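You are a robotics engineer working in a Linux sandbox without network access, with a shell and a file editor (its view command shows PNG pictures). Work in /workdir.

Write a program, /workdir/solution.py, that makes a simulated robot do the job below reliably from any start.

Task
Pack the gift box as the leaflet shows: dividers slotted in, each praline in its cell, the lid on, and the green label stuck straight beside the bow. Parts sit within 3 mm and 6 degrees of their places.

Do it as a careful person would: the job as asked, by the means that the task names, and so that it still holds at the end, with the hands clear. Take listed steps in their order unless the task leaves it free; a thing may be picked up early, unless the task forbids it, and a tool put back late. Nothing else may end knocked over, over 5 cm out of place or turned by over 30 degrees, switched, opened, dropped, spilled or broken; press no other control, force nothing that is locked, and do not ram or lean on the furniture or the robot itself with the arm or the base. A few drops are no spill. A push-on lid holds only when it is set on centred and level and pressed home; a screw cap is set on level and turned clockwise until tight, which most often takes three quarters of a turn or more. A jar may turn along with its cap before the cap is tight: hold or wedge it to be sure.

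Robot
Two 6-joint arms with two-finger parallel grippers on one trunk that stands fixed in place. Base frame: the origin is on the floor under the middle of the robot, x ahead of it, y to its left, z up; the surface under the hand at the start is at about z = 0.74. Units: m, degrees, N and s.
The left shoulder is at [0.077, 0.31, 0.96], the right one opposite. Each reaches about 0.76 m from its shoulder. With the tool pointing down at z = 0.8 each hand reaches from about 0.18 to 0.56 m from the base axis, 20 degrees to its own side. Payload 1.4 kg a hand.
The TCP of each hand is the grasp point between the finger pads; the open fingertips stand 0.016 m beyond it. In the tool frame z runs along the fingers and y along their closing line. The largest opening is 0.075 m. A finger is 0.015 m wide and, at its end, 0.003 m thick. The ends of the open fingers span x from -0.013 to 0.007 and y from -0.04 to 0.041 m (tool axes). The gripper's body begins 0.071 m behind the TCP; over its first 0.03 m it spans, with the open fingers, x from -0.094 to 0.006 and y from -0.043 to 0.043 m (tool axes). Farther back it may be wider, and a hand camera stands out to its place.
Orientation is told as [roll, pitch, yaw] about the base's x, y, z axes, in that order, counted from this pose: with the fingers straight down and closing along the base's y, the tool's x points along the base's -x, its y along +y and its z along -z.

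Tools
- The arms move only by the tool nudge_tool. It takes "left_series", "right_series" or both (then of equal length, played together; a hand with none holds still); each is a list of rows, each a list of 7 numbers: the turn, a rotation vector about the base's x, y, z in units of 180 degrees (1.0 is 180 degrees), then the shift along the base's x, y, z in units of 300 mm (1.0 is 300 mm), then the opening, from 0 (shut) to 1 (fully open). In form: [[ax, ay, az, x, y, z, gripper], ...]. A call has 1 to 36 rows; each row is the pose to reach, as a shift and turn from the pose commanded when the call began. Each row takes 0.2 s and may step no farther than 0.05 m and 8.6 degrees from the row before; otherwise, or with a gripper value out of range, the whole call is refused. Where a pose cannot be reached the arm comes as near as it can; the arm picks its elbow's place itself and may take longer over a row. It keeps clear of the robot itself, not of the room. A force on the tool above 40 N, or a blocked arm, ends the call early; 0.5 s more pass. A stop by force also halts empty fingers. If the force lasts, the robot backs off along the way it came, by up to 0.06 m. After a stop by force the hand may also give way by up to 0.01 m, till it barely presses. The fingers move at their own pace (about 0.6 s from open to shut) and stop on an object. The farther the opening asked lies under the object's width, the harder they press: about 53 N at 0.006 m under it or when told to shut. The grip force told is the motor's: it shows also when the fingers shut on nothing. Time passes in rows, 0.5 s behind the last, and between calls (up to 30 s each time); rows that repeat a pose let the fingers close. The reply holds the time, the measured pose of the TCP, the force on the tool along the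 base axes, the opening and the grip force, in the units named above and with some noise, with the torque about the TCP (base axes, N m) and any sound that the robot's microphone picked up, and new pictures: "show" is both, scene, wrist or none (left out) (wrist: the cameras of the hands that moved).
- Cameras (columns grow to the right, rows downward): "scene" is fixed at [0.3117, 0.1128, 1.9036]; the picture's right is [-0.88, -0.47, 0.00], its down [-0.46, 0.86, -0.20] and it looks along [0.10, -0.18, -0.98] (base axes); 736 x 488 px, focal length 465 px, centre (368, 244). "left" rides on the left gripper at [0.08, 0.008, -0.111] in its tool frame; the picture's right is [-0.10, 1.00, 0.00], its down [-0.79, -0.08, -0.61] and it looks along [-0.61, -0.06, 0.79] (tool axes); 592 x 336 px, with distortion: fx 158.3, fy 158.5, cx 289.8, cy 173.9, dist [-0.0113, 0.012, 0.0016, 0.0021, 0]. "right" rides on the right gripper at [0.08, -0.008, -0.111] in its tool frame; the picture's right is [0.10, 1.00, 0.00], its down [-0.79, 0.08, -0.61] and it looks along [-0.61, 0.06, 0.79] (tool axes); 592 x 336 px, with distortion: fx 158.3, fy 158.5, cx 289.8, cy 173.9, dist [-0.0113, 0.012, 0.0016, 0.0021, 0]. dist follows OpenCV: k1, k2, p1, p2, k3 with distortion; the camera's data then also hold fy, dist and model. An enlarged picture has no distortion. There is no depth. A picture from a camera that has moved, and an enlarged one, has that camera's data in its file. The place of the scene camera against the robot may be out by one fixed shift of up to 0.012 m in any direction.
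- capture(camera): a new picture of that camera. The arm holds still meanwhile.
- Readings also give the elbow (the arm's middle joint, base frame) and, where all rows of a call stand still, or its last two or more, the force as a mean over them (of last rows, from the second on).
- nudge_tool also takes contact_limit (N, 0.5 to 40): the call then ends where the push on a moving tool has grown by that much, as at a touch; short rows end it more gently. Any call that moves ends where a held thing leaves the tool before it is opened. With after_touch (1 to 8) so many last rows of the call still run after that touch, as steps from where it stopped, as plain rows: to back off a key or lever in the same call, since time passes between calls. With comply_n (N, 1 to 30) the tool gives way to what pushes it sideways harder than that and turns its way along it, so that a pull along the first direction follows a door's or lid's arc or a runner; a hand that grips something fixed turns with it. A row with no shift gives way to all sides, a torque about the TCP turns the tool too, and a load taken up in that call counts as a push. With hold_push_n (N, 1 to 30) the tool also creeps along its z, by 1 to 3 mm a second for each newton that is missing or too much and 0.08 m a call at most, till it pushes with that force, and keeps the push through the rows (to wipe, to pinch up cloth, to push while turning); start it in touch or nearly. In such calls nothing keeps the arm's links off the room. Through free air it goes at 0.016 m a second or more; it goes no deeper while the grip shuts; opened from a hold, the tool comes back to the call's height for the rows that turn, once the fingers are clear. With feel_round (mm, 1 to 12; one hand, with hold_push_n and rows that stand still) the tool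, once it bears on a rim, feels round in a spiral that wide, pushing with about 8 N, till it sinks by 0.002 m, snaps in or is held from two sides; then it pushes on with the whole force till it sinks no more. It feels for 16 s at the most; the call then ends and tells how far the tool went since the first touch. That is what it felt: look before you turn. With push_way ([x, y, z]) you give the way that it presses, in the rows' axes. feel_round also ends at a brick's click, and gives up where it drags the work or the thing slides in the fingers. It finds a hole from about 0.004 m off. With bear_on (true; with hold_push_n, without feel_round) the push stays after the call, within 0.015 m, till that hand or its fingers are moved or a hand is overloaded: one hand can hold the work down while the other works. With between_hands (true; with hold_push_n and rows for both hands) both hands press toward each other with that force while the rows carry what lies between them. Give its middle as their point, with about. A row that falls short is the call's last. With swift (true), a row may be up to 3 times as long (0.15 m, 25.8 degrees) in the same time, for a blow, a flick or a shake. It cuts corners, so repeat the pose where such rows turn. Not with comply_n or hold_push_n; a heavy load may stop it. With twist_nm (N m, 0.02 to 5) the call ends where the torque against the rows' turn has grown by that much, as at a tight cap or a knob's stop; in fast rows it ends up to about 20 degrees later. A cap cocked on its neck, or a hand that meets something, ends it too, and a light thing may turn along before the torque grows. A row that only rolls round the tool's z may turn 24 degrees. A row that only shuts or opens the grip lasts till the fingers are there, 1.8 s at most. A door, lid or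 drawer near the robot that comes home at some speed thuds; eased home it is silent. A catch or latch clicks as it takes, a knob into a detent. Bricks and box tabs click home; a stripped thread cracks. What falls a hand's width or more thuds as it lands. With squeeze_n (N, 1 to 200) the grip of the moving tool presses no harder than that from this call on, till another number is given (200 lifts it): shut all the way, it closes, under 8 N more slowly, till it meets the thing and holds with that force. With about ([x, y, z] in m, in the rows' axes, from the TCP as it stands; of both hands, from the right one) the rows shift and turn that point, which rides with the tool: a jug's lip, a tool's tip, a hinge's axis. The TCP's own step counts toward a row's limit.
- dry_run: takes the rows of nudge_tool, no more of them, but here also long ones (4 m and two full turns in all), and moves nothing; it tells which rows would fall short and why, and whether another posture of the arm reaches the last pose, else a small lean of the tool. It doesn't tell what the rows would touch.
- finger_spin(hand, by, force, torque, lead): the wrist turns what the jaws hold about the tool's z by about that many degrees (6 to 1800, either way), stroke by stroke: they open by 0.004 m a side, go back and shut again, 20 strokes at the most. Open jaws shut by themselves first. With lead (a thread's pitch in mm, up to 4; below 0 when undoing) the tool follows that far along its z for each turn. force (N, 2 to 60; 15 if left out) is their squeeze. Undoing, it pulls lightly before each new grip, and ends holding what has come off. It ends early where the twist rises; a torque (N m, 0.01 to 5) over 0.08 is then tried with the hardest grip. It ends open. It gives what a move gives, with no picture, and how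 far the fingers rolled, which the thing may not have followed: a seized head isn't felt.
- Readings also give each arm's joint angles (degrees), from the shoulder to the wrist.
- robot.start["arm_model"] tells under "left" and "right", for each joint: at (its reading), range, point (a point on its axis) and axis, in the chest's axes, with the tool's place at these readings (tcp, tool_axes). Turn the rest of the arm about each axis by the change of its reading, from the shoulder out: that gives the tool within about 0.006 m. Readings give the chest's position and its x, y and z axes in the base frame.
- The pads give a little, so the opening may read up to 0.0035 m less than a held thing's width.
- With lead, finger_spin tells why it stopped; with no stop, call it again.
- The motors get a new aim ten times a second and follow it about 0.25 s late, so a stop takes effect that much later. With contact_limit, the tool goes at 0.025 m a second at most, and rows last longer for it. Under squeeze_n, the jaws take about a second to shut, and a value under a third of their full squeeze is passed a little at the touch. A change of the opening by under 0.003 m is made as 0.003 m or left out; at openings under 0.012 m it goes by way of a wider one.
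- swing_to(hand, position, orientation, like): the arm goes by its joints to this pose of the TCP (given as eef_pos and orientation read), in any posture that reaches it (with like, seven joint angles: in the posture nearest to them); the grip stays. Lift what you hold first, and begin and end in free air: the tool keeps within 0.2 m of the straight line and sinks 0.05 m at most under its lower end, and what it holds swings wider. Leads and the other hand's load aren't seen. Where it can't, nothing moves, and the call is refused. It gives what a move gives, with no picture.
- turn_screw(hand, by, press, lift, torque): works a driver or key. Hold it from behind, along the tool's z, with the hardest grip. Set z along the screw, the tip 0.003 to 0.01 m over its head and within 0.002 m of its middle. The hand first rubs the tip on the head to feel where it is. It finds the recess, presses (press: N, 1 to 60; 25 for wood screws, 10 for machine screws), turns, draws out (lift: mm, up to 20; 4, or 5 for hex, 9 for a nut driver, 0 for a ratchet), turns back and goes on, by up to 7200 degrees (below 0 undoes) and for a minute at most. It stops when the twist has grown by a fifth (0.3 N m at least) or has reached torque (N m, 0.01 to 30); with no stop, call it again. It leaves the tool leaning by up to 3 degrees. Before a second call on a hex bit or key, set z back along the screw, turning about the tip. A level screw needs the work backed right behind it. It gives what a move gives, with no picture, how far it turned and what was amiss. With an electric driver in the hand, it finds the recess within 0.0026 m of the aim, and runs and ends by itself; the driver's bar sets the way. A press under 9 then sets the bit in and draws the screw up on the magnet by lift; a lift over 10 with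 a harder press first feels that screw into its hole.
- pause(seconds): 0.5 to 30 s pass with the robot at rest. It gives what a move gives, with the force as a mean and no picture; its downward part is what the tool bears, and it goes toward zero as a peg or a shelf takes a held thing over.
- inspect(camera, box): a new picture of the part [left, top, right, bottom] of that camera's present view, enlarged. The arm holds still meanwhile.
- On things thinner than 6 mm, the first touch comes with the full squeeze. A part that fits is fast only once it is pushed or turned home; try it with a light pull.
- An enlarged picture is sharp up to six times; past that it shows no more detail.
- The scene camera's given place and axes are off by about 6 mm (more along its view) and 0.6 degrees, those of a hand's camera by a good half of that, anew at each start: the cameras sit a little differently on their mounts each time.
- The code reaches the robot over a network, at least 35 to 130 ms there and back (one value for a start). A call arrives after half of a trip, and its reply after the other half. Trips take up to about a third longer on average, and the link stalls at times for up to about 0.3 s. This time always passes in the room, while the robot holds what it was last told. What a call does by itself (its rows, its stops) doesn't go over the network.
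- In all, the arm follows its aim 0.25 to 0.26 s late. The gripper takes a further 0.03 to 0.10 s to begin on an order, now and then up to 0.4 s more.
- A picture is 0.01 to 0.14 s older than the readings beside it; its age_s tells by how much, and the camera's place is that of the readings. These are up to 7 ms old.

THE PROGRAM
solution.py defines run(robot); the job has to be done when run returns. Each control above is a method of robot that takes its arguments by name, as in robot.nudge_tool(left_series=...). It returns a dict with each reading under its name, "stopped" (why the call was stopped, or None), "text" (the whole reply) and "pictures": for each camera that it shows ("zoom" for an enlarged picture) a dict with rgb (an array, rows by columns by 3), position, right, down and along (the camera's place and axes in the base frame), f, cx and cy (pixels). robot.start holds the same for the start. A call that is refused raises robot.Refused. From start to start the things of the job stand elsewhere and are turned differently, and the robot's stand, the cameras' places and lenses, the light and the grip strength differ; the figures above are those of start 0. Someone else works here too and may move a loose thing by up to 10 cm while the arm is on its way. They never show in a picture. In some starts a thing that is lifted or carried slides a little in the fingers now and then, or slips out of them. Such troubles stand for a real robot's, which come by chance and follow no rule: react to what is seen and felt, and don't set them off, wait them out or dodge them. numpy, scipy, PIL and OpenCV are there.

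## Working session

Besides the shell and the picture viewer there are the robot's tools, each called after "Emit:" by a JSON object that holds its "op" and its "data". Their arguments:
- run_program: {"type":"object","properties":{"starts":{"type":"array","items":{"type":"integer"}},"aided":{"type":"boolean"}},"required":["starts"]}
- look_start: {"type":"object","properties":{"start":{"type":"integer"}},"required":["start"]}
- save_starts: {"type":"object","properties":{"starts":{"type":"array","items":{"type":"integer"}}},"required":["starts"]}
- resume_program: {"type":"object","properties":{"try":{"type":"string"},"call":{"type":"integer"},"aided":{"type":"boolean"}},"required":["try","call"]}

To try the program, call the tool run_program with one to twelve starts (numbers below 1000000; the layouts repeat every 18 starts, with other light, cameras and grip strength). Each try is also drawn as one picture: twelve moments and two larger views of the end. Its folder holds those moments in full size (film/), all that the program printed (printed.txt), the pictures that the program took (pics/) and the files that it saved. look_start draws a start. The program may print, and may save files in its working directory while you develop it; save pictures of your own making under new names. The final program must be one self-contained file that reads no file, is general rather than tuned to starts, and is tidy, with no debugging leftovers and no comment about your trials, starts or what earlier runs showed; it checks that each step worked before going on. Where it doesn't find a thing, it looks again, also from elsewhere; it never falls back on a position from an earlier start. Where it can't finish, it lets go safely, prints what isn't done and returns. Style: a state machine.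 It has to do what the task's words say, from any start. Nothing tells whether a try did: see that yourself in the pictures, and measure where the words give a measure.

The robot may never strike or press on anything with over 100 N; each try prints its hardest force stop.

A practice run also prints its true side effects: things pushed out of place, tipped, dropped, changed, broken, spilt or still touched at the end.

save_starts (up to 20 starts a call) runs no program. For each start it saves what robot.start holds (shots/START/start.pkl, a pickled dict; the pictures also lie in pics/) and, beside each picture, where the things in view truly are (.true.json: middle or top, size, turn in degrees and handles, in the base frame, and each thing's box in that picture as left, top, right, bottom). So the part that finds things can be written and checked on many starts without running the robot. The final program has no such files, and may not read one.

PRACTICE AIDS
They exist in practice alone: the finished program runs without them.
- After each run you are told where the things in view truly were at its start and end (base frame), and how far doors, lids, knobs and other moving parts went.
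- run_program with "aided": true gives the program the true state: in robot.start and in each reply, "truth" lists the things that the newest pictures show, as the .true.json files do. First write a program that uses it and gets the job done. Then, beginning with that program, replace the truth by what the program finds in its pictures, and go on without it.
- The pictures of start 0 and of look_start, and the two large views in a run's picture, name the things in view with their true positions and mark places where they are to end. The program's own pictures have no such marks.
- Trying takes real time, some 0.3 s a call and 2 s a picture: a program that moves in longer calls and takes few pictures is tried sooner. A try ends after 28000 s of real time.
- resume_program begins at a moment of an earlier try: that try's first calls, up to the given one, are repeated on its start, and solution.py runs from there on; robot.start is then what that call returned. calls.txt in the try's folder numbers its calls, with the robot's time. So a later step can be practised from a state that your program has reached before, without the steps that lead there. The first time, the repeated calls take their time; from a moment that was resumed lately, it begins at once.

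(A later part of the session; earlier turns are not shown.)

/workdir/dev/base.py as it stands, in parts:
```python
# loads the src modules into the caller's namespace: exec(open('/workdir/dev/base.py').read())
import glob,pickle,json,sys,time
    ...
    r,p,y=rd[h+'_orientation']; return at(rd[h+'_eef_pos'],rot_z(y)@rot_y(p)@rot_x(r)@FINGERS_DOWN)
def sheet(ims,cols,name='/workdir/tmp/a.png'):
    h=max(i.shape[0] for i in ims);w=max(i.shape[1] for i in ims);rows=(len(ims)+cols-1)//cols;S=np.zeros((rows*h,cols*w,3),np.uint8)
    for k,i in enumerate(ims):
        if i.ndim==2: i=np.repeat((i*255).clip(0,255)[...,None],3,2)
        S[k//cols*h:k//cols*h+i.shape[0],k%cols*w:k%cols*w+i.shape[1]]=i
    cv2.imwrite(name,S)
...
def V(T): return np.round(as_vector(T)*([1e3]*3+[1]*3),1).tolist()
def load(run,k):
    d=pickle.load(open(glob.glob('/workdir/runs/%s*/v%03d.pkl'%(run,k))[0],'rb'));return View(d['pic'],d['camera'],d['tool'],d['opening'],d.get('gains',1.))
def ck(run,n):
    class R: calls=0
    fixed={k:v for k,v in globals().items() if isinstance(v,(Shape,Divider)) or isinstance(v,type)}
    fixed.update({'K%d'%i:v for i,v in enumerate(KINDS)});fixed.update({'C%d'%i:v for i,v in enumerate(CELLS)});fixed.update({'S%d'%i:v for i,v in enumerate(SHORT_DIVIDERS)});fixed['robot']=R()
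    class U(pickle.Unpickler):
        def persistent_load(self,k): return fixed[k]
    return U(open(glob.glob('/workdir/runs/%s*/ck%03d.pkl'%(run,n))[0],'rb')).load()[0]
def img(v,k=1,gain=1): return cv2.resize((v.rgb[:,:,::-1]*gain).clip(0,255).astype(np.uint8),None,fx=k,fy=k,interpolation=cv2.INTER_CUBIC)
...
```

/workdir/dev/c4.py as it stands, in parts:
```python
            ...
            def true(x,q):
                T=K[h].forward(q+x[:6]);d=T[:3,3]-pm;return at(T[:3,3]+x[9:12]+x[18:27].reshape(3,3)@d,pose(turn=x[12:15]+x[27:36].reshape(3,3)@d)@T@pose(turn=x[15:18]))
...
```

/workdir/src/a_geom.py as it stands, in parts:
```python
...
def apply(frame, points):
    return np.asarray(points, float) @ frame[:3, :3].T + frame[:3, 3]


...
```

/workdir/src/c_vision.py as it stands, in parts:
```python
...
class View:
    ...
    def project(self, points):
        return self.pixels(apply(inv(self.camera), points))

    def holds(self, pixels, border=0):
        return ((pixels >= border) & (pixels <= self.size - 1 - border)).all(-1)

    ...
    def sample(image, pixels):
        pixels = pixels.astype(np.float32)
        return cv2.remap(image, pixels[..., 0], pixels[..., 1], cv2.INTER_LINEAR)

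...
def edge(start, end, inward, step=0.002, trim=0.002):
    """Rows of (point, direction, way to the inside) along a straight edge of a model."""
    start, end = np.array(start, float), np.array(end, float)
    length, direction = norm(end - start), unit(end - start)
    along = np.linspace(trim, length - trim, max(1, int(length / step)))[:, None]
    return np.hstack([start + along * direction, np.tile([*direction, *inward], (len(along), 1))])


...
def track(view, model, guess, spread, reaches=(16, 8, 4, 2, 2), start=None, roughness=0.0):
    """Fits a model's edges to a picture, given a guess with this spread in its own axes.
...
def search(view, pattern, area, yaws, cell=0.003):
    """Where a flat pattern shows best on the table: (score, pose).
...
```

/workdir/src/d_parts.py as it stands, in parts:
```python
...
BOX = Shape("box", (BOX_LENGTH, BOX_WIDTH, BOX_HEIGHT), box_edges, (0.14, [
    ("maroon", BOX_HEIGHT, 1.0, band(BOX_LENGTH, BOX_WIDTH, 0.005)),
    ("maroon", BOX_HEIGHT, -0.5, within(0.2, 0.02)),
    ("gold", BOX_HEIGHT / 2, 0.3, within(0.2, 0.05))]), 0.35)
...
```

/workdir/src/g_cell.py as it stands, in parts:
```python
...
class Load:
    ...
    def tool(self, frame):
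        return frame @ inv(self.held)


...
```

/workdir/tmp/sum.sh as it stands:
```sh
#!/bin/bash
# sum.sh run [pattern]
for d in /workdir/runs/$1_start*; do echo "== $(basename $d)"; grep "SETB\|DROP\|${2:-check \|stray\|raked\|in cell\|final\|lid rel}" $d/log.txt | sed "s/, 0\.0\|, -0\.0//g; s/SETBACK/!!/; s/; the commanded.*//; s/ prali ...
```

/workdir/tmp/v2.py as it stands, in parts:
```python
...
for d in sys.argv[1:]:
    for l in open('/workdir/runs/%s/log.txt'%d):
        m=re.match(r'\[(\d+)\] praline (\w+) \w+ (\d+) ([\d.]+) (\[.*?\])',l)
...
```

```bash
cd /workdir; tmp/sum.sh 033 "raked\|in cell\|final\|stray\|TEXT" | awk '{k=$0; sub(/^\[[0-9]+\]/,"",k); gsub(/[0-9.]+/,"#",k); if (k==last) {c++; if (c>1) next} else c=0; last=k; print}' | head -120
```

```text
== 033_start59
[69] TEXT left hand out of reach, approached as far as the arm can: row 21 (row 21: the arm would meet the robot's body; short by 0.007 m and 1.0 degr
[81] !! a divider stands 15 mm high
[85] TEXT left hand out of reach, approached as far as the arm can: row 23 (row 23: the arm would meet the robot's body; short by 0.012 m and 0.0 degr
[98] !! a divider stands 9 mm high
[102] TEXT left hand out of reach, approached as far as the arm can: row 23 (row 23: the arm would meet the robot's body; short by 0.007 m and 0.0 deg
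[117] !! a divider stands 15 mm high
[121] TEXT left hand out of reach, approached as far as the arm can: row 23 (row 23: the arm would meet the robot's body; short by 0.007 m and 0.0 deg
[133] !! a divider stands 9 mm high
[137] TEXT left hand out of reach, approached as far as the arm can: row 23 (row 23: the arm would meet the robot's body; short by 0.006 m and 0.0 deg
[150] !! a divider stands 11 mm high
[154] TEXT left hand out of reach, approached as far as the arm can: row 23 (row 23: the arm would meet the robot's body; short by 0.006 m and 0.0 deg
[169] !! a divider stands 11 mm high
[173] TEXT left hand out of reach, approached as far as the arm can: row 23 (row 23: the arm would meet the robot's body; short by 0.006 m and 0.0 deg
[186] !! a divider stands 9 mm high
[190] TEXT left hand out of reach, approached as far as the arm can: row 24 (row 24: the arm would meet the robot's body; short by 0.006 m and 0.0 deg
[205] !! a divider stands 15 mm high
[209] TEXT left hand out of reach, approached as far as the arm can: row 25 (row 25: the arm would meet the robot's body; short by 0.006 m and 0.0 deg
[222] !! a divider stands 9 mm high
[226] TEXT left hand out of reach, approached as far as the arm can: row 25 (row 25: the arm would meet the robot's body; short by 0.004 m and 0.0 deg
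[228] TEXT left hand out of reach, approached as far as the arm can: row 2 (row 2: the arm would meet the robot's body; short by 0.026 m and 7.0 degre
[240] !! a divider stands 12 mm high
== 033_start60
[58] !! the looks at the box do not agree
[100] !! a divider stands 16 mm high
[118] !! a divider stands 16 mm high
[160] !! there is no way to show a divider
[162] !! there is no way to show a divider
== 033_start63
[71] TEXT left hand out of reach, approached as far as the arm can: row 21 (row 21: the arm would meet the robot's body; short by 0.005 m and 0.0 degr
[94] TEXT left hand out of reach, approached as far as the arm can: row 23 (row 23: the arm would meet the robot's body; short by 0.01 m and 0.0 degre
[126] TEXT left hand out of reach, approached as far as the arm can: row 23 (row 23: the arm would meet the robot's body; short by 0.006 m and 0.0 deg
[151] TEXT left hand out of reach, approached as far as the arm can: row 23 (row 23: the arm would meet the robot's body; short by 0.009 m and 0.0 deg
[250] !! the dark dome keeps moving
[264] !! the dark dome keeps moving
== 033_start64
[253] !! the white nut is not where it was
[700] final 0.98 [-1.0, 0.5, -0.3, -0.1]
== 033_start66
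[80] !! a divider stands 10 mm high
[257] !! the square milk is not where it was
[380] !! the white nut is not where it was
[386] !! the white nut is not where it was
[420] !! the white nut is not in its cell
[425] stray white nut 0.68 [-65.5, 55.0, 0.4, -0.6, -1.4, -159.4] 1
[444] !! the box is not where it was
[458] !! the box is not to be seen
[472] !! the box is not to be seen
[530] !! the hand has lost what it held
[532] !! the hand has lost what it held
== 033_start68
[451] !! the square milk is not where it was
[724] final 0.97 [-1.9, 0.7, -0.3, -0.2, -1.8]
== 033_start70
[418] !! the white nut is not in its cell
[452] !! a is not to be seen
[487] !! a is not to be seen
== 033_start74
[81] !! a divider stands 15 mm high
[268] !! the square milk is not where it was
[454] !! the white nut is not in its cell
[490] !! the square milk is not where it was
[583] raked [-30.0, 0.9] [2.0, 11.4, 0.7, -2.4, 0.4, -0.4] [0.9, 0.3, 1.3]
[625] raked [-25.4, -54.3] [0.5, 5.7, 1.8, -1.4, 0.3, -0.5] [1.5, 0.4, 0.1]
[663] raked [-44.6, 6.3] [0.7, -3.9, 0.9, 1.2, 0.2, -0.8] [0.9, 0.5, -0.1]
[788] final 0.99 [-1.7, 0.2, 0.5, -0.2, -0.1, -0.4]
```

```bash
cd /workdir && f() { grep -v "STATE\|TEXT" runs/$1/log.txt | awk -F'[][]' "\$2>=$2 && \$2<=$3" | sed "s/, 0\.0\|, -0\.0//g" | cut -c1-150; }; grep calibrated runs/033_start*/log.txt | cut -c10-150; echo; f 033_start59 66 98; echo; f 033_start60 84 165 | grep -v "settle\|measure"
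```

```text
start59/log.txt:[19] calibrated right [ 0.01  0.93  1.12  4.18 -0.82  0.9 ] [384.0, -74.9, 740.0, 0.0, 0.0, -54.1] 1.5
start59/log.txt:[55] calibrated left [ 0.7   1.06  0.27 -1.05  1.63 -2.98] [339.4, -117.5, 740.0, 0.0, 0.0, 150.5] 1.8
start60/log.txt:[19] calibrated right [-0.01 -0.47 -0.25  2.4   0.75 -1.27] [463.6, -146.0, 740.0, 0.0, 0.0, -87.5] 3.1
start60/log.txt:[58] calibrated left [ 0.55  0.25  0.85  3.53  1.35 -1.23] [352.4, -163.7, 740.0, 0.0, 0.0, 151.6] 6.9
start60/log.txt:[75] calibrated left [ 0.41  1.21  0.99  2.99  0.76 -1.42] [351.0, -165.3, 740.0, 0.0, 0.0, 152.0] 2.2
start63/log.txt:[19] calibrated right [ 0.01  0.44  0.92  3.27  1.56 -0.5 ] [467.5, -116.8, 740.0, 0.0, 0.0, -88.5] 1.4
start63/log.txt:[58] calibrated left [ 0.64  0.98  0.93  1.8   2.22 -3.04] [335.5, -142.7, 740.0, 0.0, 0.0, 151.0] 3.1
start64/log.txt:[19] calibrated right [ 0.01  0.71  0.85  2.1  -1.3   0.53] [358.2, -66.6, 740.0, 0.0, 0.0, 37.6] 1.5
start64/log.txt:[57] calibrated left [ 0.54  0.98  0.22  1.45  2.64 -0.82] [356.0, -131.5, 740.0, 0.0, 0.0, 160.5] 1.4
start66/log.txt:[19] calibrated right [-0.08  1.38  0.87  1.59  1.93 -4.49] [397.8, -91.4, 740.0, 0.0, 0.0, 81.9] 1.0
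start66/log.txt:[55] calibrated left [0.74 0.59 0.91 1.36 2.76 0.74] [353.3, -134.3, 740.0, 0.0, 0.0, 160.5] 2.2
start68/log.txt:[19] calibrated right [-0.    0.83  0.39 -2.44 -0.21 -0.36] [377.7, -91.7, 740.0, 0.0, 0.0, -61.8] 0.9
start68/log.txt:[58] calibrated left [ 0.11  1.19  0.38 -2.38  0.75  1.07] [341.2, -144.3, 740.0, 0.0, 0.0, 150.5] 3.0
start70/log.txt:[19] calibrated right [ 0.01  0.88  0.64  0.57 -0.11  0.71] [406.2, -125.4, 740.0, 0.0, 0.0, 68.8] 1.0
start70/log.txt:[55] calibrated left [ 0.39  0.78  0.29 -0.79  1.72  1.2 ] [353.7, -160.6, 740.0, 0.0, 0.0, 150.1] 2.5
start74/log.txt:[19] calibrated right [-0.03  0.46 -0.24 -2.51 -0.26 -1.27] [491.6, -161.3, 740.0, 0.0, 0.0, 81.5] 1.9
start74/log.txt:[56] calibrated left [-0.08  0.99  0.91  0.74  0.14  2.42] [354.4, -160.4, 740.0, 0.0, 0.0, 150.1] 3.1

[66] pinch 0.0014
[70] shown 0.75 0.73 [-0.9, -3.0, -0.5, 0.1, 0.6] [4.6, -3.9, 1.2, -0.4]
[73] measure box 0.65 [338.9, -115.1, 741.7, 0.5, -0.3, 150.3]
[73]   settle [-0.81  2.15 -5.84] [ 0.54  0.34 -0.19]
[74]   settle [0.42 0.85 0.1 ] [ 0.31 -0.31  0.08]
[75]   settle [-0.5   0.27 -0.16] [ 0.24 -0.03  0.15]
[76]   settle [-0.83 -0.81  0.08] [ 0.06  0.36 -0.1 ]
[77]   settle [-0.79  0.32  0.12] [ 0.13  0.3  -0.2 ]
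[81] height [0.1, 4.1, 15.2, 0.9, 0.1] [-1.1, -1.2, 8.3]
[81] SETBACK a divider stands 15 mm high
[86] shown 0.74 0.86 [-0.4, 0.3, 0.1, -0.3, -0.3, 1.2] [4.4, -3.7, 2.1, -0.9]
[89] measure box 0.65 [337.8, -114.1, 741.6, 0.5, -0.3, 150.4]
[89]   settle [-1.23  0.66 -6.77] [0.03 0.01 0.11]
[90]   settle [-1.31 -0.4  -0.72] [ 0.12 -0.26  0.14]
[91]   settle [-1.21 -0.4  -0.83] [ 0.12 -0.26  0.04]
[92]   settle [-0.94 -0.85 -0.92] [ 0.13 -0.26  0.04]
[93]   settle [ 0.67  0.41 -1.05] [ 0.32 -0.71  0.09]
[94]   settle [ 0.34 -0.74 -0.48] [-0.03  0.15  0.08]
[98] height [-1.9, 1.7, 9.0, 0.4, 0.7, -0.3] [-1.2, -0.6, 5.6]
[98] SETBACK a divider stands 9 mm high

[87] shown 0.66 0.95 [-2.1, -0.6, -2.4, -0.1, -0.1, 1.5] [-2.7, -15.2, -0.1, -0.3]
[90] recognise box 0.54 0.62 [349.6, -157.1, 738.3, 0.9, -2.3, 151.3]
[100] height [1.8, 4.9, 16.4, 1.0, -0.3, -0.1] [-1.9, 7.7]
[100] SETBACK a divider stands 16 mm high
[105] shown 0.67 0.95 [-0.3, -0.1, 2.9, 7.0, 0.3] [-3.4, -14.0, 0.6, -0.3]
[108] recognise box 0.48 0.44 [337.3, -149.2, 739.4, 1.0, -2.5, 151.4]
[118] height [-0.8, 3.4, 16.0, 0.6, 0.3, -0.1] [-2.5, -1.4, 8.5]
[118] SETBACK a divider stands 16 mm high
[123] shown 0.70 0.94 [-1.3, -0.1, 3.0, 7.9, 0.3] [-4.1, -13.7, 0.5, -0.5]
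[126] recognise box 0.49 0.47 [335.0, -148.1, 740.7, 1.2, -2.4, 151.3]
[139] height [-0.6, 2.8, 16.0, 0.8, 0.2, -0.1] [-2.3, 0.1, 8.0]
[139] SETBACK a divider stands 16 mm high
[144] shown 0.69 0.97 [-1.2, -0.2, 3.3, -0.3, 7.9, 0.2] [-2.9, -13.9, 0.9, -0.5]
[147] recognise box 0.49 0.50 [331.7, -145.6, 741.5, 0.9, -2.1, 151.4]
[158] height [-2.3, 1.4, 16.1, 0.3, 0.8, 0.1] [-0.1, 0.1, 6.4]
[158] SETBACK a divider stands 16 mm high
[160] SETBACK there is no way to show a divider
[162] SETBACK there is no way to show a divider
[164] SETBACK there is no way to show a divider
```

```bash
cd /workdir && cat > tmp/show.py <<'EOF'
# show.py run:k[,k..] ... [cols=3] [scale=.85] : last overlay of each view
import sys,glob,cv2,numpy as np,pickle
ims=[];cols=3;sc=.85;raw=0;gain=1
for a in sys.argv[1:]:
    if '=' in a: exec(a.replace('scale','sc')); continue
    run,ks=a.split(':')
    for k in ks.split(','):
        f=sorted(glob.glob('/workdir/runs/%s*/t%03d_*'%(run,int(k))),key=lambda s:int(s.split('_')[-1][:-4]))
        if f and not raw: im=cv2.imread(f[-1])
        else:
            d=pickle.load(open(glob.glob('/workdir/runs/%s*/v%03d.pkl'%(run,int(k)))[0],'rb')); im=(d['pic']['rgb']*d['gains'])[:,:,::-1]
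        im=cv2.resize((im*gain).clip(0,255).astype(np.uint8),None,fx=sc,fy=sc,interpolation=cv2.INTER_CUBIC if sc>1 else cv2.INTER_AREA); cv2.putText(im,run[-2:]+':'+k,(5,20),0,.6,(0,0,255),2); ims.append(im)
h=max(i.shape[0] for i in ims);w=max(i.shape[1] for i in ims);S=np.zeros(((len(ims)+cols-1)//cols*h,cols*w,3),np.uint8)
for k,i in enumerate(ims): S[k//cols*h:k//cols*h+i.shape[0],k%cols*w:k%cols*w+i.shape[1]]=i
cv2.imwrite('/workdir/tmp/a.png',S)
EOF
python3 tmp/show.py 033_start59:73,89 033_start60:90,108 cols=2 scale=1.3 gain=1.3
```

```text
(no output)
```

View /workdir/tmp/a.png

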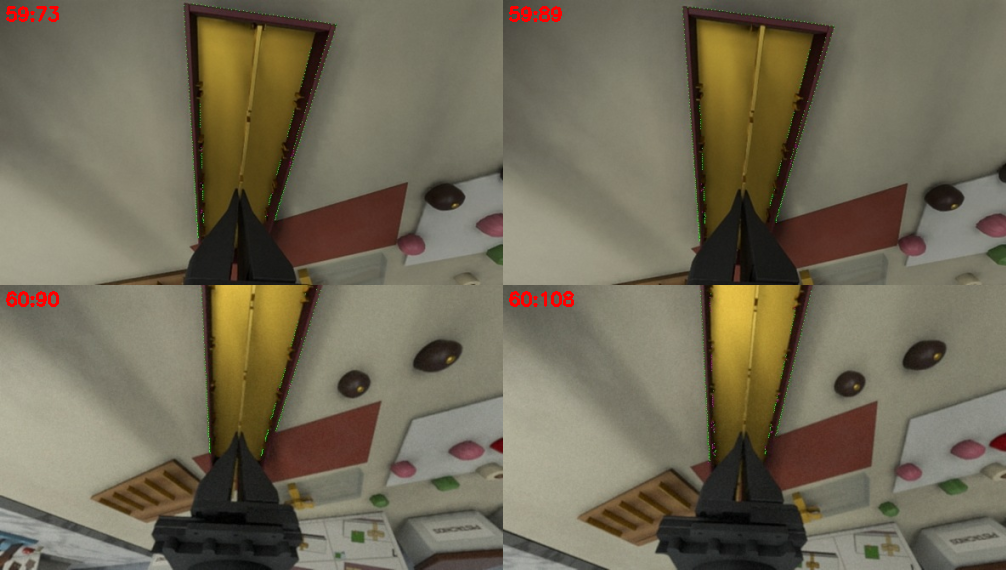

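```bash
cd /workdir && cat > tmp/v1.py <<'EOF'
exec(open('/workdir/dev/base.py').read())
import re
def line(im,v,a,b,col,k):
    p=((v.project(np.array([a,b]))+.5)*k-.5)*16; cv2.line(im,tuple(int(x) for x in p[0]),tuple(int(x) for x in p[1]),col,1,cv2.LINE_AA,4)
ims=[]
for run,n,k in (('033_start59',70,73),('033_start59',86,89),('033_start64',None,None),('033_start74',None,None)):
    L=open('/workdir/runs/%s/log.txt'%run).read()
    if n is None:
        n=int(re.search(r'\[(\d+)\] STATE insert_divider',L).group(1)); k=int(re.search(r'\[(\d+)\] measure box',L[L.index('STATE insert_divider'):]).group(1))
    j=ck(run,n); v=load(run,k); D=v.tool@j.load.held
    fit=track(v,BOX.edges,j.known[BOX],[.005]*3+[1.5]*3); B=fit.pose
    f2=track(v,lambda eye:[(np.vstack([edge((-.116,y,.016),(.116,y,.016),(0,-y,0)) for y in (-.001,.001)]),'any','any')],D,(.0001,.002,.0001,.1,.1,1),(4,3,2))
    print(run,'grip',V(inv(j.load.held)),'div in box',V(inv(B)@D),'top fit %.2f'%f2.share,V(inv(D)@f2.pose),'cam',V(inv(B)@v.camera)[:3], 'mount',V(inv(j.right.stated_mount)@j.right.mount))
    K=4; im=img(v,K,1.3)
    for y in (-.001,.001): line(im,v,apply(D,(-.116,y,.016)),apply(D,(.116,y,.016)),(255,0,0),K)
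    for x in (-1,1):
        for y in (-.0015,.0015): line(im,v,apply(B,(x*.1165,y,.018)),apply(B,(x*.1135,y,.018)),(0,255,0),K)
    e=min((apply(D,(x,0,.016)) for x in (-.116,.116)),key=lambda p:v.project(p)[1]); c=(v.project(e)*K).astype(int)
    print(c)
    ims.append(im[0:1000,max(c[0]-230,0):c[0]+150])
sheet(ims,4)
EOF
python3 tmp/v1.py
```

```text
033_start59 grip [-20.3, 0.0, 21.5, 0.0, -179.9, 0.0] div in box [-4.6, 1.6, 48.1, -6.3, 0.5, -179.7] top fit 0.93 [-0.0, -0.3, -0.0, 0.0, -0.0, 0.1] cam [108.1, 10.9, 173.2] mount [-1.5, -2.9, -2.5, -0.1, -0.0, 0.3]
[1223  139]
033_start59 grip [-20.8, 0.0, 21.5, 0.0, 179.8, 0.0] div in box [-4.1, -0.1, 48.8, 5.4, -0.1, 179.8] top fit 0.88 [-0.0, -0.4, -0.0, 0.0, -0.0, 0.1] cam [108.5, 9.3, 174.4] mount [-1.5, -2.9, -2.5, -0.1, -0.0, 0.3]
[1223  147]
033_start64 grip [-20.6, 0.0, 20.1, 0.0, 179.6, 0.0] div in box [-3.4, 0.6, 49.1, -5.7, 1.5, -179.4] top fit 0.77 [-0.0, -0.0, -0.0, -0.0, -0.0, 0.1] cam [111.0, 8.7, 172.9] mount [-1.1, -3.3, -3.4, 0.0, 0.1, 0.2]
[1224  163]
033_start74 grip [-22.4, 0.0, 22.4, 0.0, 179.0, 0.0] div in box [-1.1, -0.2, 46.0, -5.4, 1.0, -179.8] top fit 0.92 [-0.0, -0.4, -0.0, 0.0, -0.0, -0.0] cam [112.3, 7.6, 167.2] mount [-1.2, -3.6, 2.3, 0.0, 0.1, 0.4]
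[1212  130]
```

View /workdir/tmp/a.png

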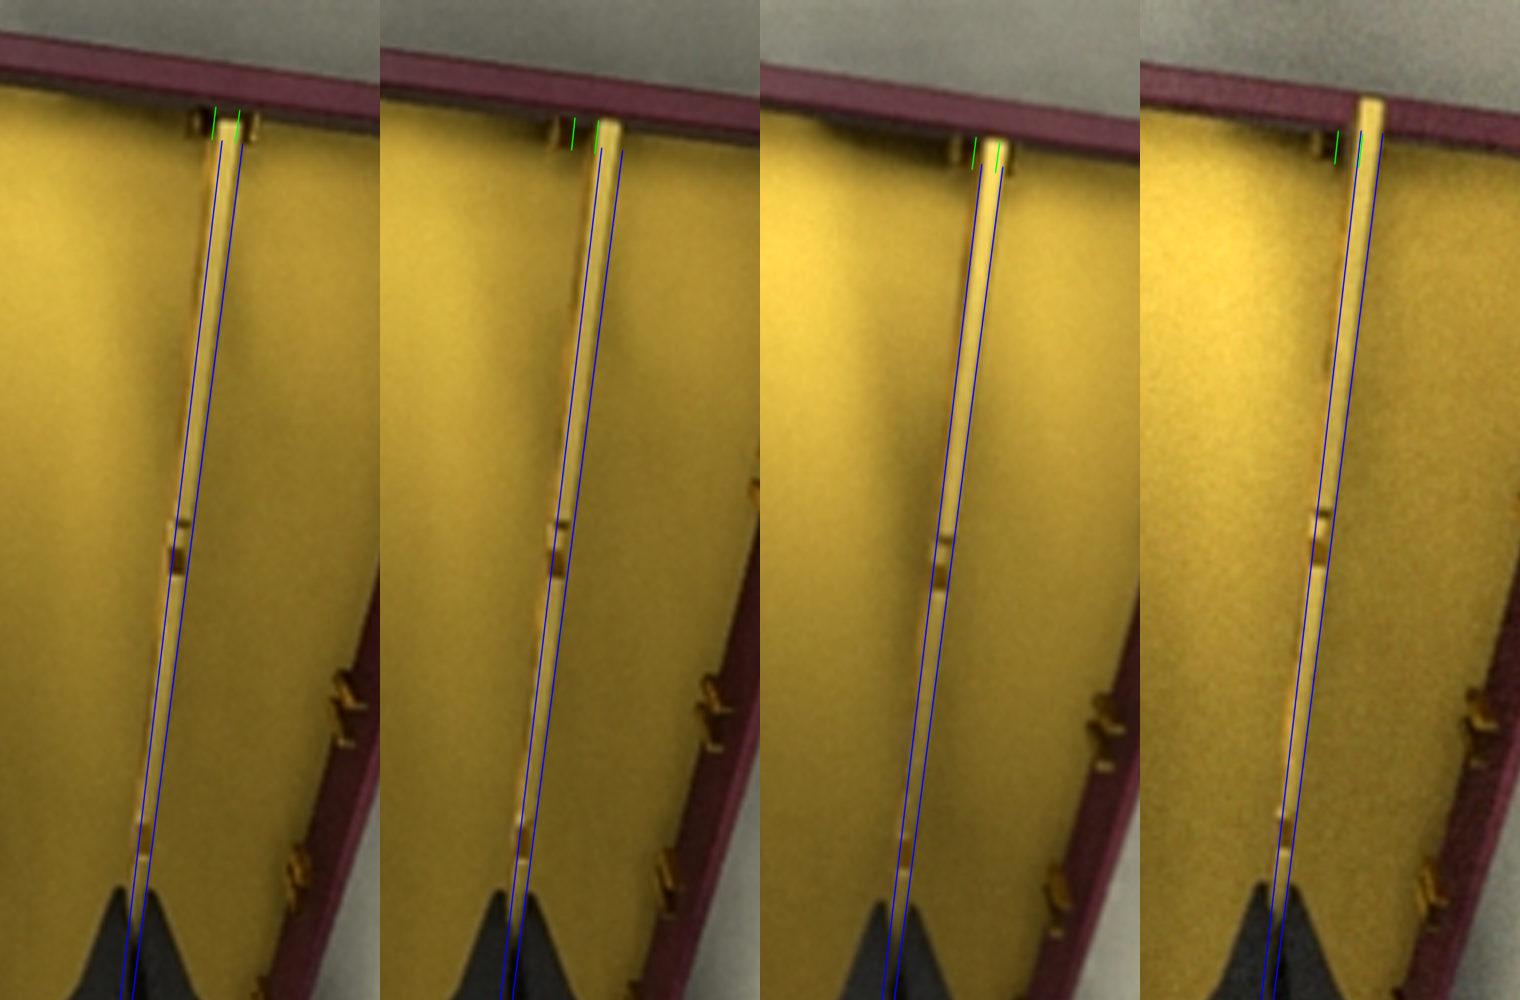

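```bash
cd /workdir && cat > tmp/v1.py <<'EOF'
exec(open('/workdir/dev/base.py').read())
import re,os
print([ (t['name'],t['size']) for t in json.load(open(glob.glob('/workdir/shots/4/pics/*scene*.true.json')[0])) if 'divider' in t['name'] or 'box' in t['name']][:3])
for d in sorted(glob.glob('/workdir/runs/03[23]_start*')):
    run=os.path.basename(d); L=open(d+'/log.txt').read(); out=[]
    for m in list(re.finditer(r'\[(\d+)\] STATE insert_divider',L))[:4]:
        n=int(m.group(1)); k=int(re.search(r'\[(\d+)\] measure box',L[m.end():]).group(1))
        j=ck(run,n); v=load(run,k); D=v.tool@j.load.held; h=j.load.thing.length/2
        way=np.sign(apply(inv(D),v.camera[:3,3])[0]); e=apply(D,(way*h,0,.016))
        tilt=np.degrees(np.arccos(-inv(j.load.held)[2,2]))
        if not v.holds(v.project(e),10): out.append('(t%d out)'%tilt); continue
        xs=np.arange(-.006,.006,.0001); P=apply(D,[(way*(h+x),0,.016) for x in xs]); c=v.sample(v.rgb,v.project(P)[None])[0]
        g=norm(c[8:]-c[:-8],axis=1); out.append('(%s t%d %.1f c%d)'%('L' if h>.1 else 's',tilt,xs[g.argmax()+4]*1e3,g.max()))
    print(run[4:],*out)
EOF
python3 tmp/v1.py
```

```text
Traceback (most recent call last):
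  File "/workdir/tmp/v1.py", line 3, in <module>
    print([ (t['name'],t['size']) for t in json.load(open(glob.glob('/workdir/shots/4/pics/*scene*.true.json')[0])) if 'divider' in t['name'] or 'box' in t['name']][:3])
                                                                                                                                    ~^^^^^^^^
TypeError: string indices must be integers, not 'str'
```

```bash
cd /workdir && f() { grep -v "STATE\|TEXT" runs/$1/log.txt | awk -F'[][]' "\$2>=$2 && \$2<=$3" | sed "s/, 0\.0\|, -0\.0//g" | cut -c1-150; }; f 033_start63 236 252;echo; f 033_start66 395 445 | grep -v settle; echo; f 033_start70 400 430| grep -v settle; echo; f 033_start74 436 466 | grep -v settle
```

```text
[238] [('p', [478.1, 145.3]), ('p', [503.8, 64.6]), ('g', [697.2, 195.8]), ('r', [499.8, 248.3]), ('r', [474.6, 202.4]), ('g', [609.0, 78.4]), ('s', [
[240] praline dark dome 1 0.97 [392.3, 146.2, 743.2]
[242] praline dark dome 1 0.94 [391.5, 145.1, 743.3, -0.1]
[244] praline dark dome 1 0.97 [391.3, 144.8, 742.9, -0.1]
[246] praline dark dome 1 0.95 [391.2, 145.1, 743.1, 0.1, -0.2]
[248] praline dark dome 1 0.96 [391.5, 145.5, 743.3, 0.1, -0.1]
[250] praline dark dome 1 0.97 [391.6, 145.4, 742.9, -0.1]
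[250] SETBACK the dark dome praline keeps moving

[400] praline white nut 1 0.94 [308.8, 35.1, 740.0, -0.9, 0.8, -74.6]
[400] take right packing_grip 0.05 [1.6, -2.7, 29.0, -148.4, 85.7, 19.5]
[404] pinch 0.0263
[406] measure box 0.58 [351.2, -133.7, 741.5, 1.9, -0.6, 159.4]
[407] in hand 0.96 [0.1, 0.9, 0.3, 1.2]
[414] release [0.2, 1.0, 2.7, 0.1] 
[419] measure box 0.73 [351.3, -132.8, 741.9, 1.4, 159.3]
[420] check white nut 0.00 [0.0, 0.2] 
[420] SETBACK the white nut praline is not in its cell
[424] measure box 0.51 [350.2, -135.7, 742.5, 1.9, 0.2, 159.4]
[424] recognise box 0.81 0.52 [350.2, -135.7, 742.6, 1.9, 0.2, 159.4]
[425] stray white nut 0.68 [-65.5, 55.0, 0.4, -0.6, -1.4, -159.4] 1
[429] praline white nut 0 0.81 [395.3, -209.8, 738.9, 0.1, 1.2]
[429] take right fetch_grip 1.06 [-6.6, 2.0, 23.5, 21.3, 143.7, -6.7]
[433] pinch 0.0292
[433] stage [310.0, 30.0, 740.0, 69.2]
[439] praline white nut 1 0.77 [307.6, 27.9, 738.9, 0.5, 0.6, 69.4]
[439] take right packing_grip 0.01 [-3.0, 0.8, 29.0, 21.6, 163.7, -2.8]
[442] pinch 0.0292
[444] measure box 0.01 [350.3, -135.4, 743.3, 1.9, 0.8, 159.3]
[444] recognise box 0.53 0.44 [318.4, -103.9, 747.2, 3.7, 4.5, 75.4]
[444] SETBACK the box is not where it was

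[405] praline white nut 1 0.90 [310.5, 32.0, 740.4, -0.5, 0.9, -37.6]
[405] take right packing_grip 0.01 [-0.0, -3.1, 29.0, -119.3, 119.3, 15.7]
[409] pinch 0.0262
[411] measure box 0.65 [347.0, -157.8, 741.5, 1.1, -0.1, 150.4]
[412] in hand 0.96 [0.2, 0.6, 0.4, 1.0, -0.1]
[413] release [-0.2, 1.6, 4.0, 0.1, 0.1, -0.2] 
[417] measure box 0.79 [346.9, -159.9, 742.2, 0.8, -0.1, 150.0]
[418] check white nut 0.00 [0.3] 
[418] SETBACK the white nut praline is not in its cell
[422] measure box 0.55 [345.0, -160.3, 741.9, 1.3, 0.1, 150.0]
[422] recognise box 0.89 0.55 [345.0, -160.3, 741.9, 1.3, 0.1, 150.0]

[439] praline white nut 1 0.90 [316.3, 31.1, 742.2, -0.6, 0.4, -45.7]
[439] take right packing_grip 0.05 [0.8, -3.0, 29.0, -134.8, 103.5, 17.8]
[443] pinch 0.0262
[445] measure box 0.55 [353.5, -161.7, 740.5, 0.8, -0.9, 149.9]
[445] recognise box 0.97 0.57 [353.5, -161.7, 740.5, 0.7, -1.1, 149.9]
[446] in hand 0.82 [0.2, -0.2, 2.2]
[449] release [0.1, 1.5, 4.7, 0.5, -0.2] 
[453] measure box 0.82 [352.1, -163.1, 738.7, 0.3, -1.4, 149.7]
[454] check white nut 0.00 [0.2, -0.1] 
[454] SETBACK the white nut praline is not in its cell
[458] measure box 0.56 [352.7, -161.6, 743.4, 1.0, -1.7, 150.0]
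[458] recognise box 0.78 0.56 [352.7, -161.6, 743.4, 1.0, -1.7, 150.0]
[463] praline white nut 1 0.85 [394.9, -254.4, 738.0, -0.4, 0.6]
[463] take right fetch_grip 0.80 [-4.1, -5.5, 23.5, -66.1, 131.7, 20.8]
[466] pinch 0.0256
[466] stage [310.0, 30.0, 740.0, -1.2]
```

```bash
cd /workdir && python3 tmp/show.py 033_start66:407,420,425,429,439,444,449,451,453 033_start70:418,423 cols=3 scale=.8 raw=1 2>&1 | tail -1; grep -v "STATE\|TEXT\|settle" runs/033_start66/log.txt | awk -F'[][]' '$2>=444' | sed "s/, 0\.0\|, -0\.0//g" | cut -c1-150 | head -30; ls runs/033_start66/v4[4-6]*
```

```text
IndexError: list index out of range
[444] measure box 0.01 [350.3, -135.4, 743.3, 1.9, 0.8, 159.3]
[444] recognise box 0.53 0.44 [318.4, -103.9, 747.2, 3.7, 4.5, 75.4]
[444] SETBACK the box is not where it was
[448] recognise box 0.63 0.17 [255.8, -11.7, 739.9, -1.4, 0.7, -127.6]
[450] recognise box 0.64 0.16 [375.0, 27.8, 746.6, 0.9, 1.3, -130.9]
[452] recognise box 0.67 0.17 [314.3, -81.5, 737.3, -0.9, 0.9, -150.4]
[455] recognise box 0.08 0.02 [401.8, 131.0, 741.3, -1.0, 1.0, -130.5]
[458] recognise box 0.66 0.18 [490.6, -55.0, 743.5, 0.3, -143.1]
[458] SETBACK the box is not to be seen
[462] recognise box 0.64 0.17 [266.7, -0.5, 743.7, 0.4, -1.1, -127.4]
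[464] recognise box 0.65 0.16 [376.4, 34.3, 746.6, 1.1, 0.4, -130.9]
[466] recognise box 0.67 0.17 [314.7, -82.2, 739.3, -0.1, -0.2, -149.9]
[469] recognise box 0.08 0.02 [401.9, 132.1, 740.7, -1.3, 0.9, -130.8]
[472] recognise box 0.65 0.18 [492.6, -52.6, 743.4, 0.1, 0.2, -143.3]
[472] SETBACK the box is not to be seen
[476] recognise box 0.64 0.17 [262.5, -2.4, 741.9, -0.3, -0.9, -127.5]
[478] recognise box 0.64 0.16 [369.8, 29.9, 742.4, 0.3, -0.7, -130.2]
[480] recognise box 0.67 0.17 [312.1, -80.7, 738.3, -0.3, 1.5, -150.2]
[483] recognise box 0.08 0.02 [402.2, 132.0, 740.8, -1.3, 0.9, -130.6]
[486] recognise box 0.66 0.19 [493.5, -51.4, 743.2, -1.3, 2.1, -142.8]
[486] SETBACK the box is not to be seen
[490] recognise box 0.63 0.17 [266.4, -3.0, 748.8, -0.1, 0.3, -127.9]
[492] recognise box 0.64 0.18 [348.1, 7.9, 738.3, -0.2, 0.4, -130.3]
[494] recognise box 0.67 0.17 [311.9, -91.8, 747.7, 1.1, 1.0, -151.0]
[497] recognise box 0.08 0.02 [402.1, 131.2, 741.5, -1.1, 0.7, -130.4]
[500] recognise box 0.67 0.18 [493.2, -51.5, 742.6, 0.2, -143.0]
[500] SETBACK the box is not to be seen
[504] recognise box 0.63 0.17 [252.3, -14.1, 737.5, -1.8, 0.4, -127.9]
[506] recognise box 0.64 0.18 [350.4, 7.9, 741.3, -0.5, 0.2, -130.0]
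[508] recognise box 0.68 0.16 [318.7, -83.0, 740.8, 0.2, -0.1, -150.1]
runs/033_start66/v444.pkl
runs/033_start66/v448.pkl
runs/033_start66/v450.pkl
runs/033_start66/v452.pkl
runs/033_start66/v455.pkl
runs/033_start66/v458.pkl
runs/033_start66/v462.pkl
runs/033_start66/v464.pkl
runs/033_start66/v466.pkl
runs/033_start66/v469.pkl
```

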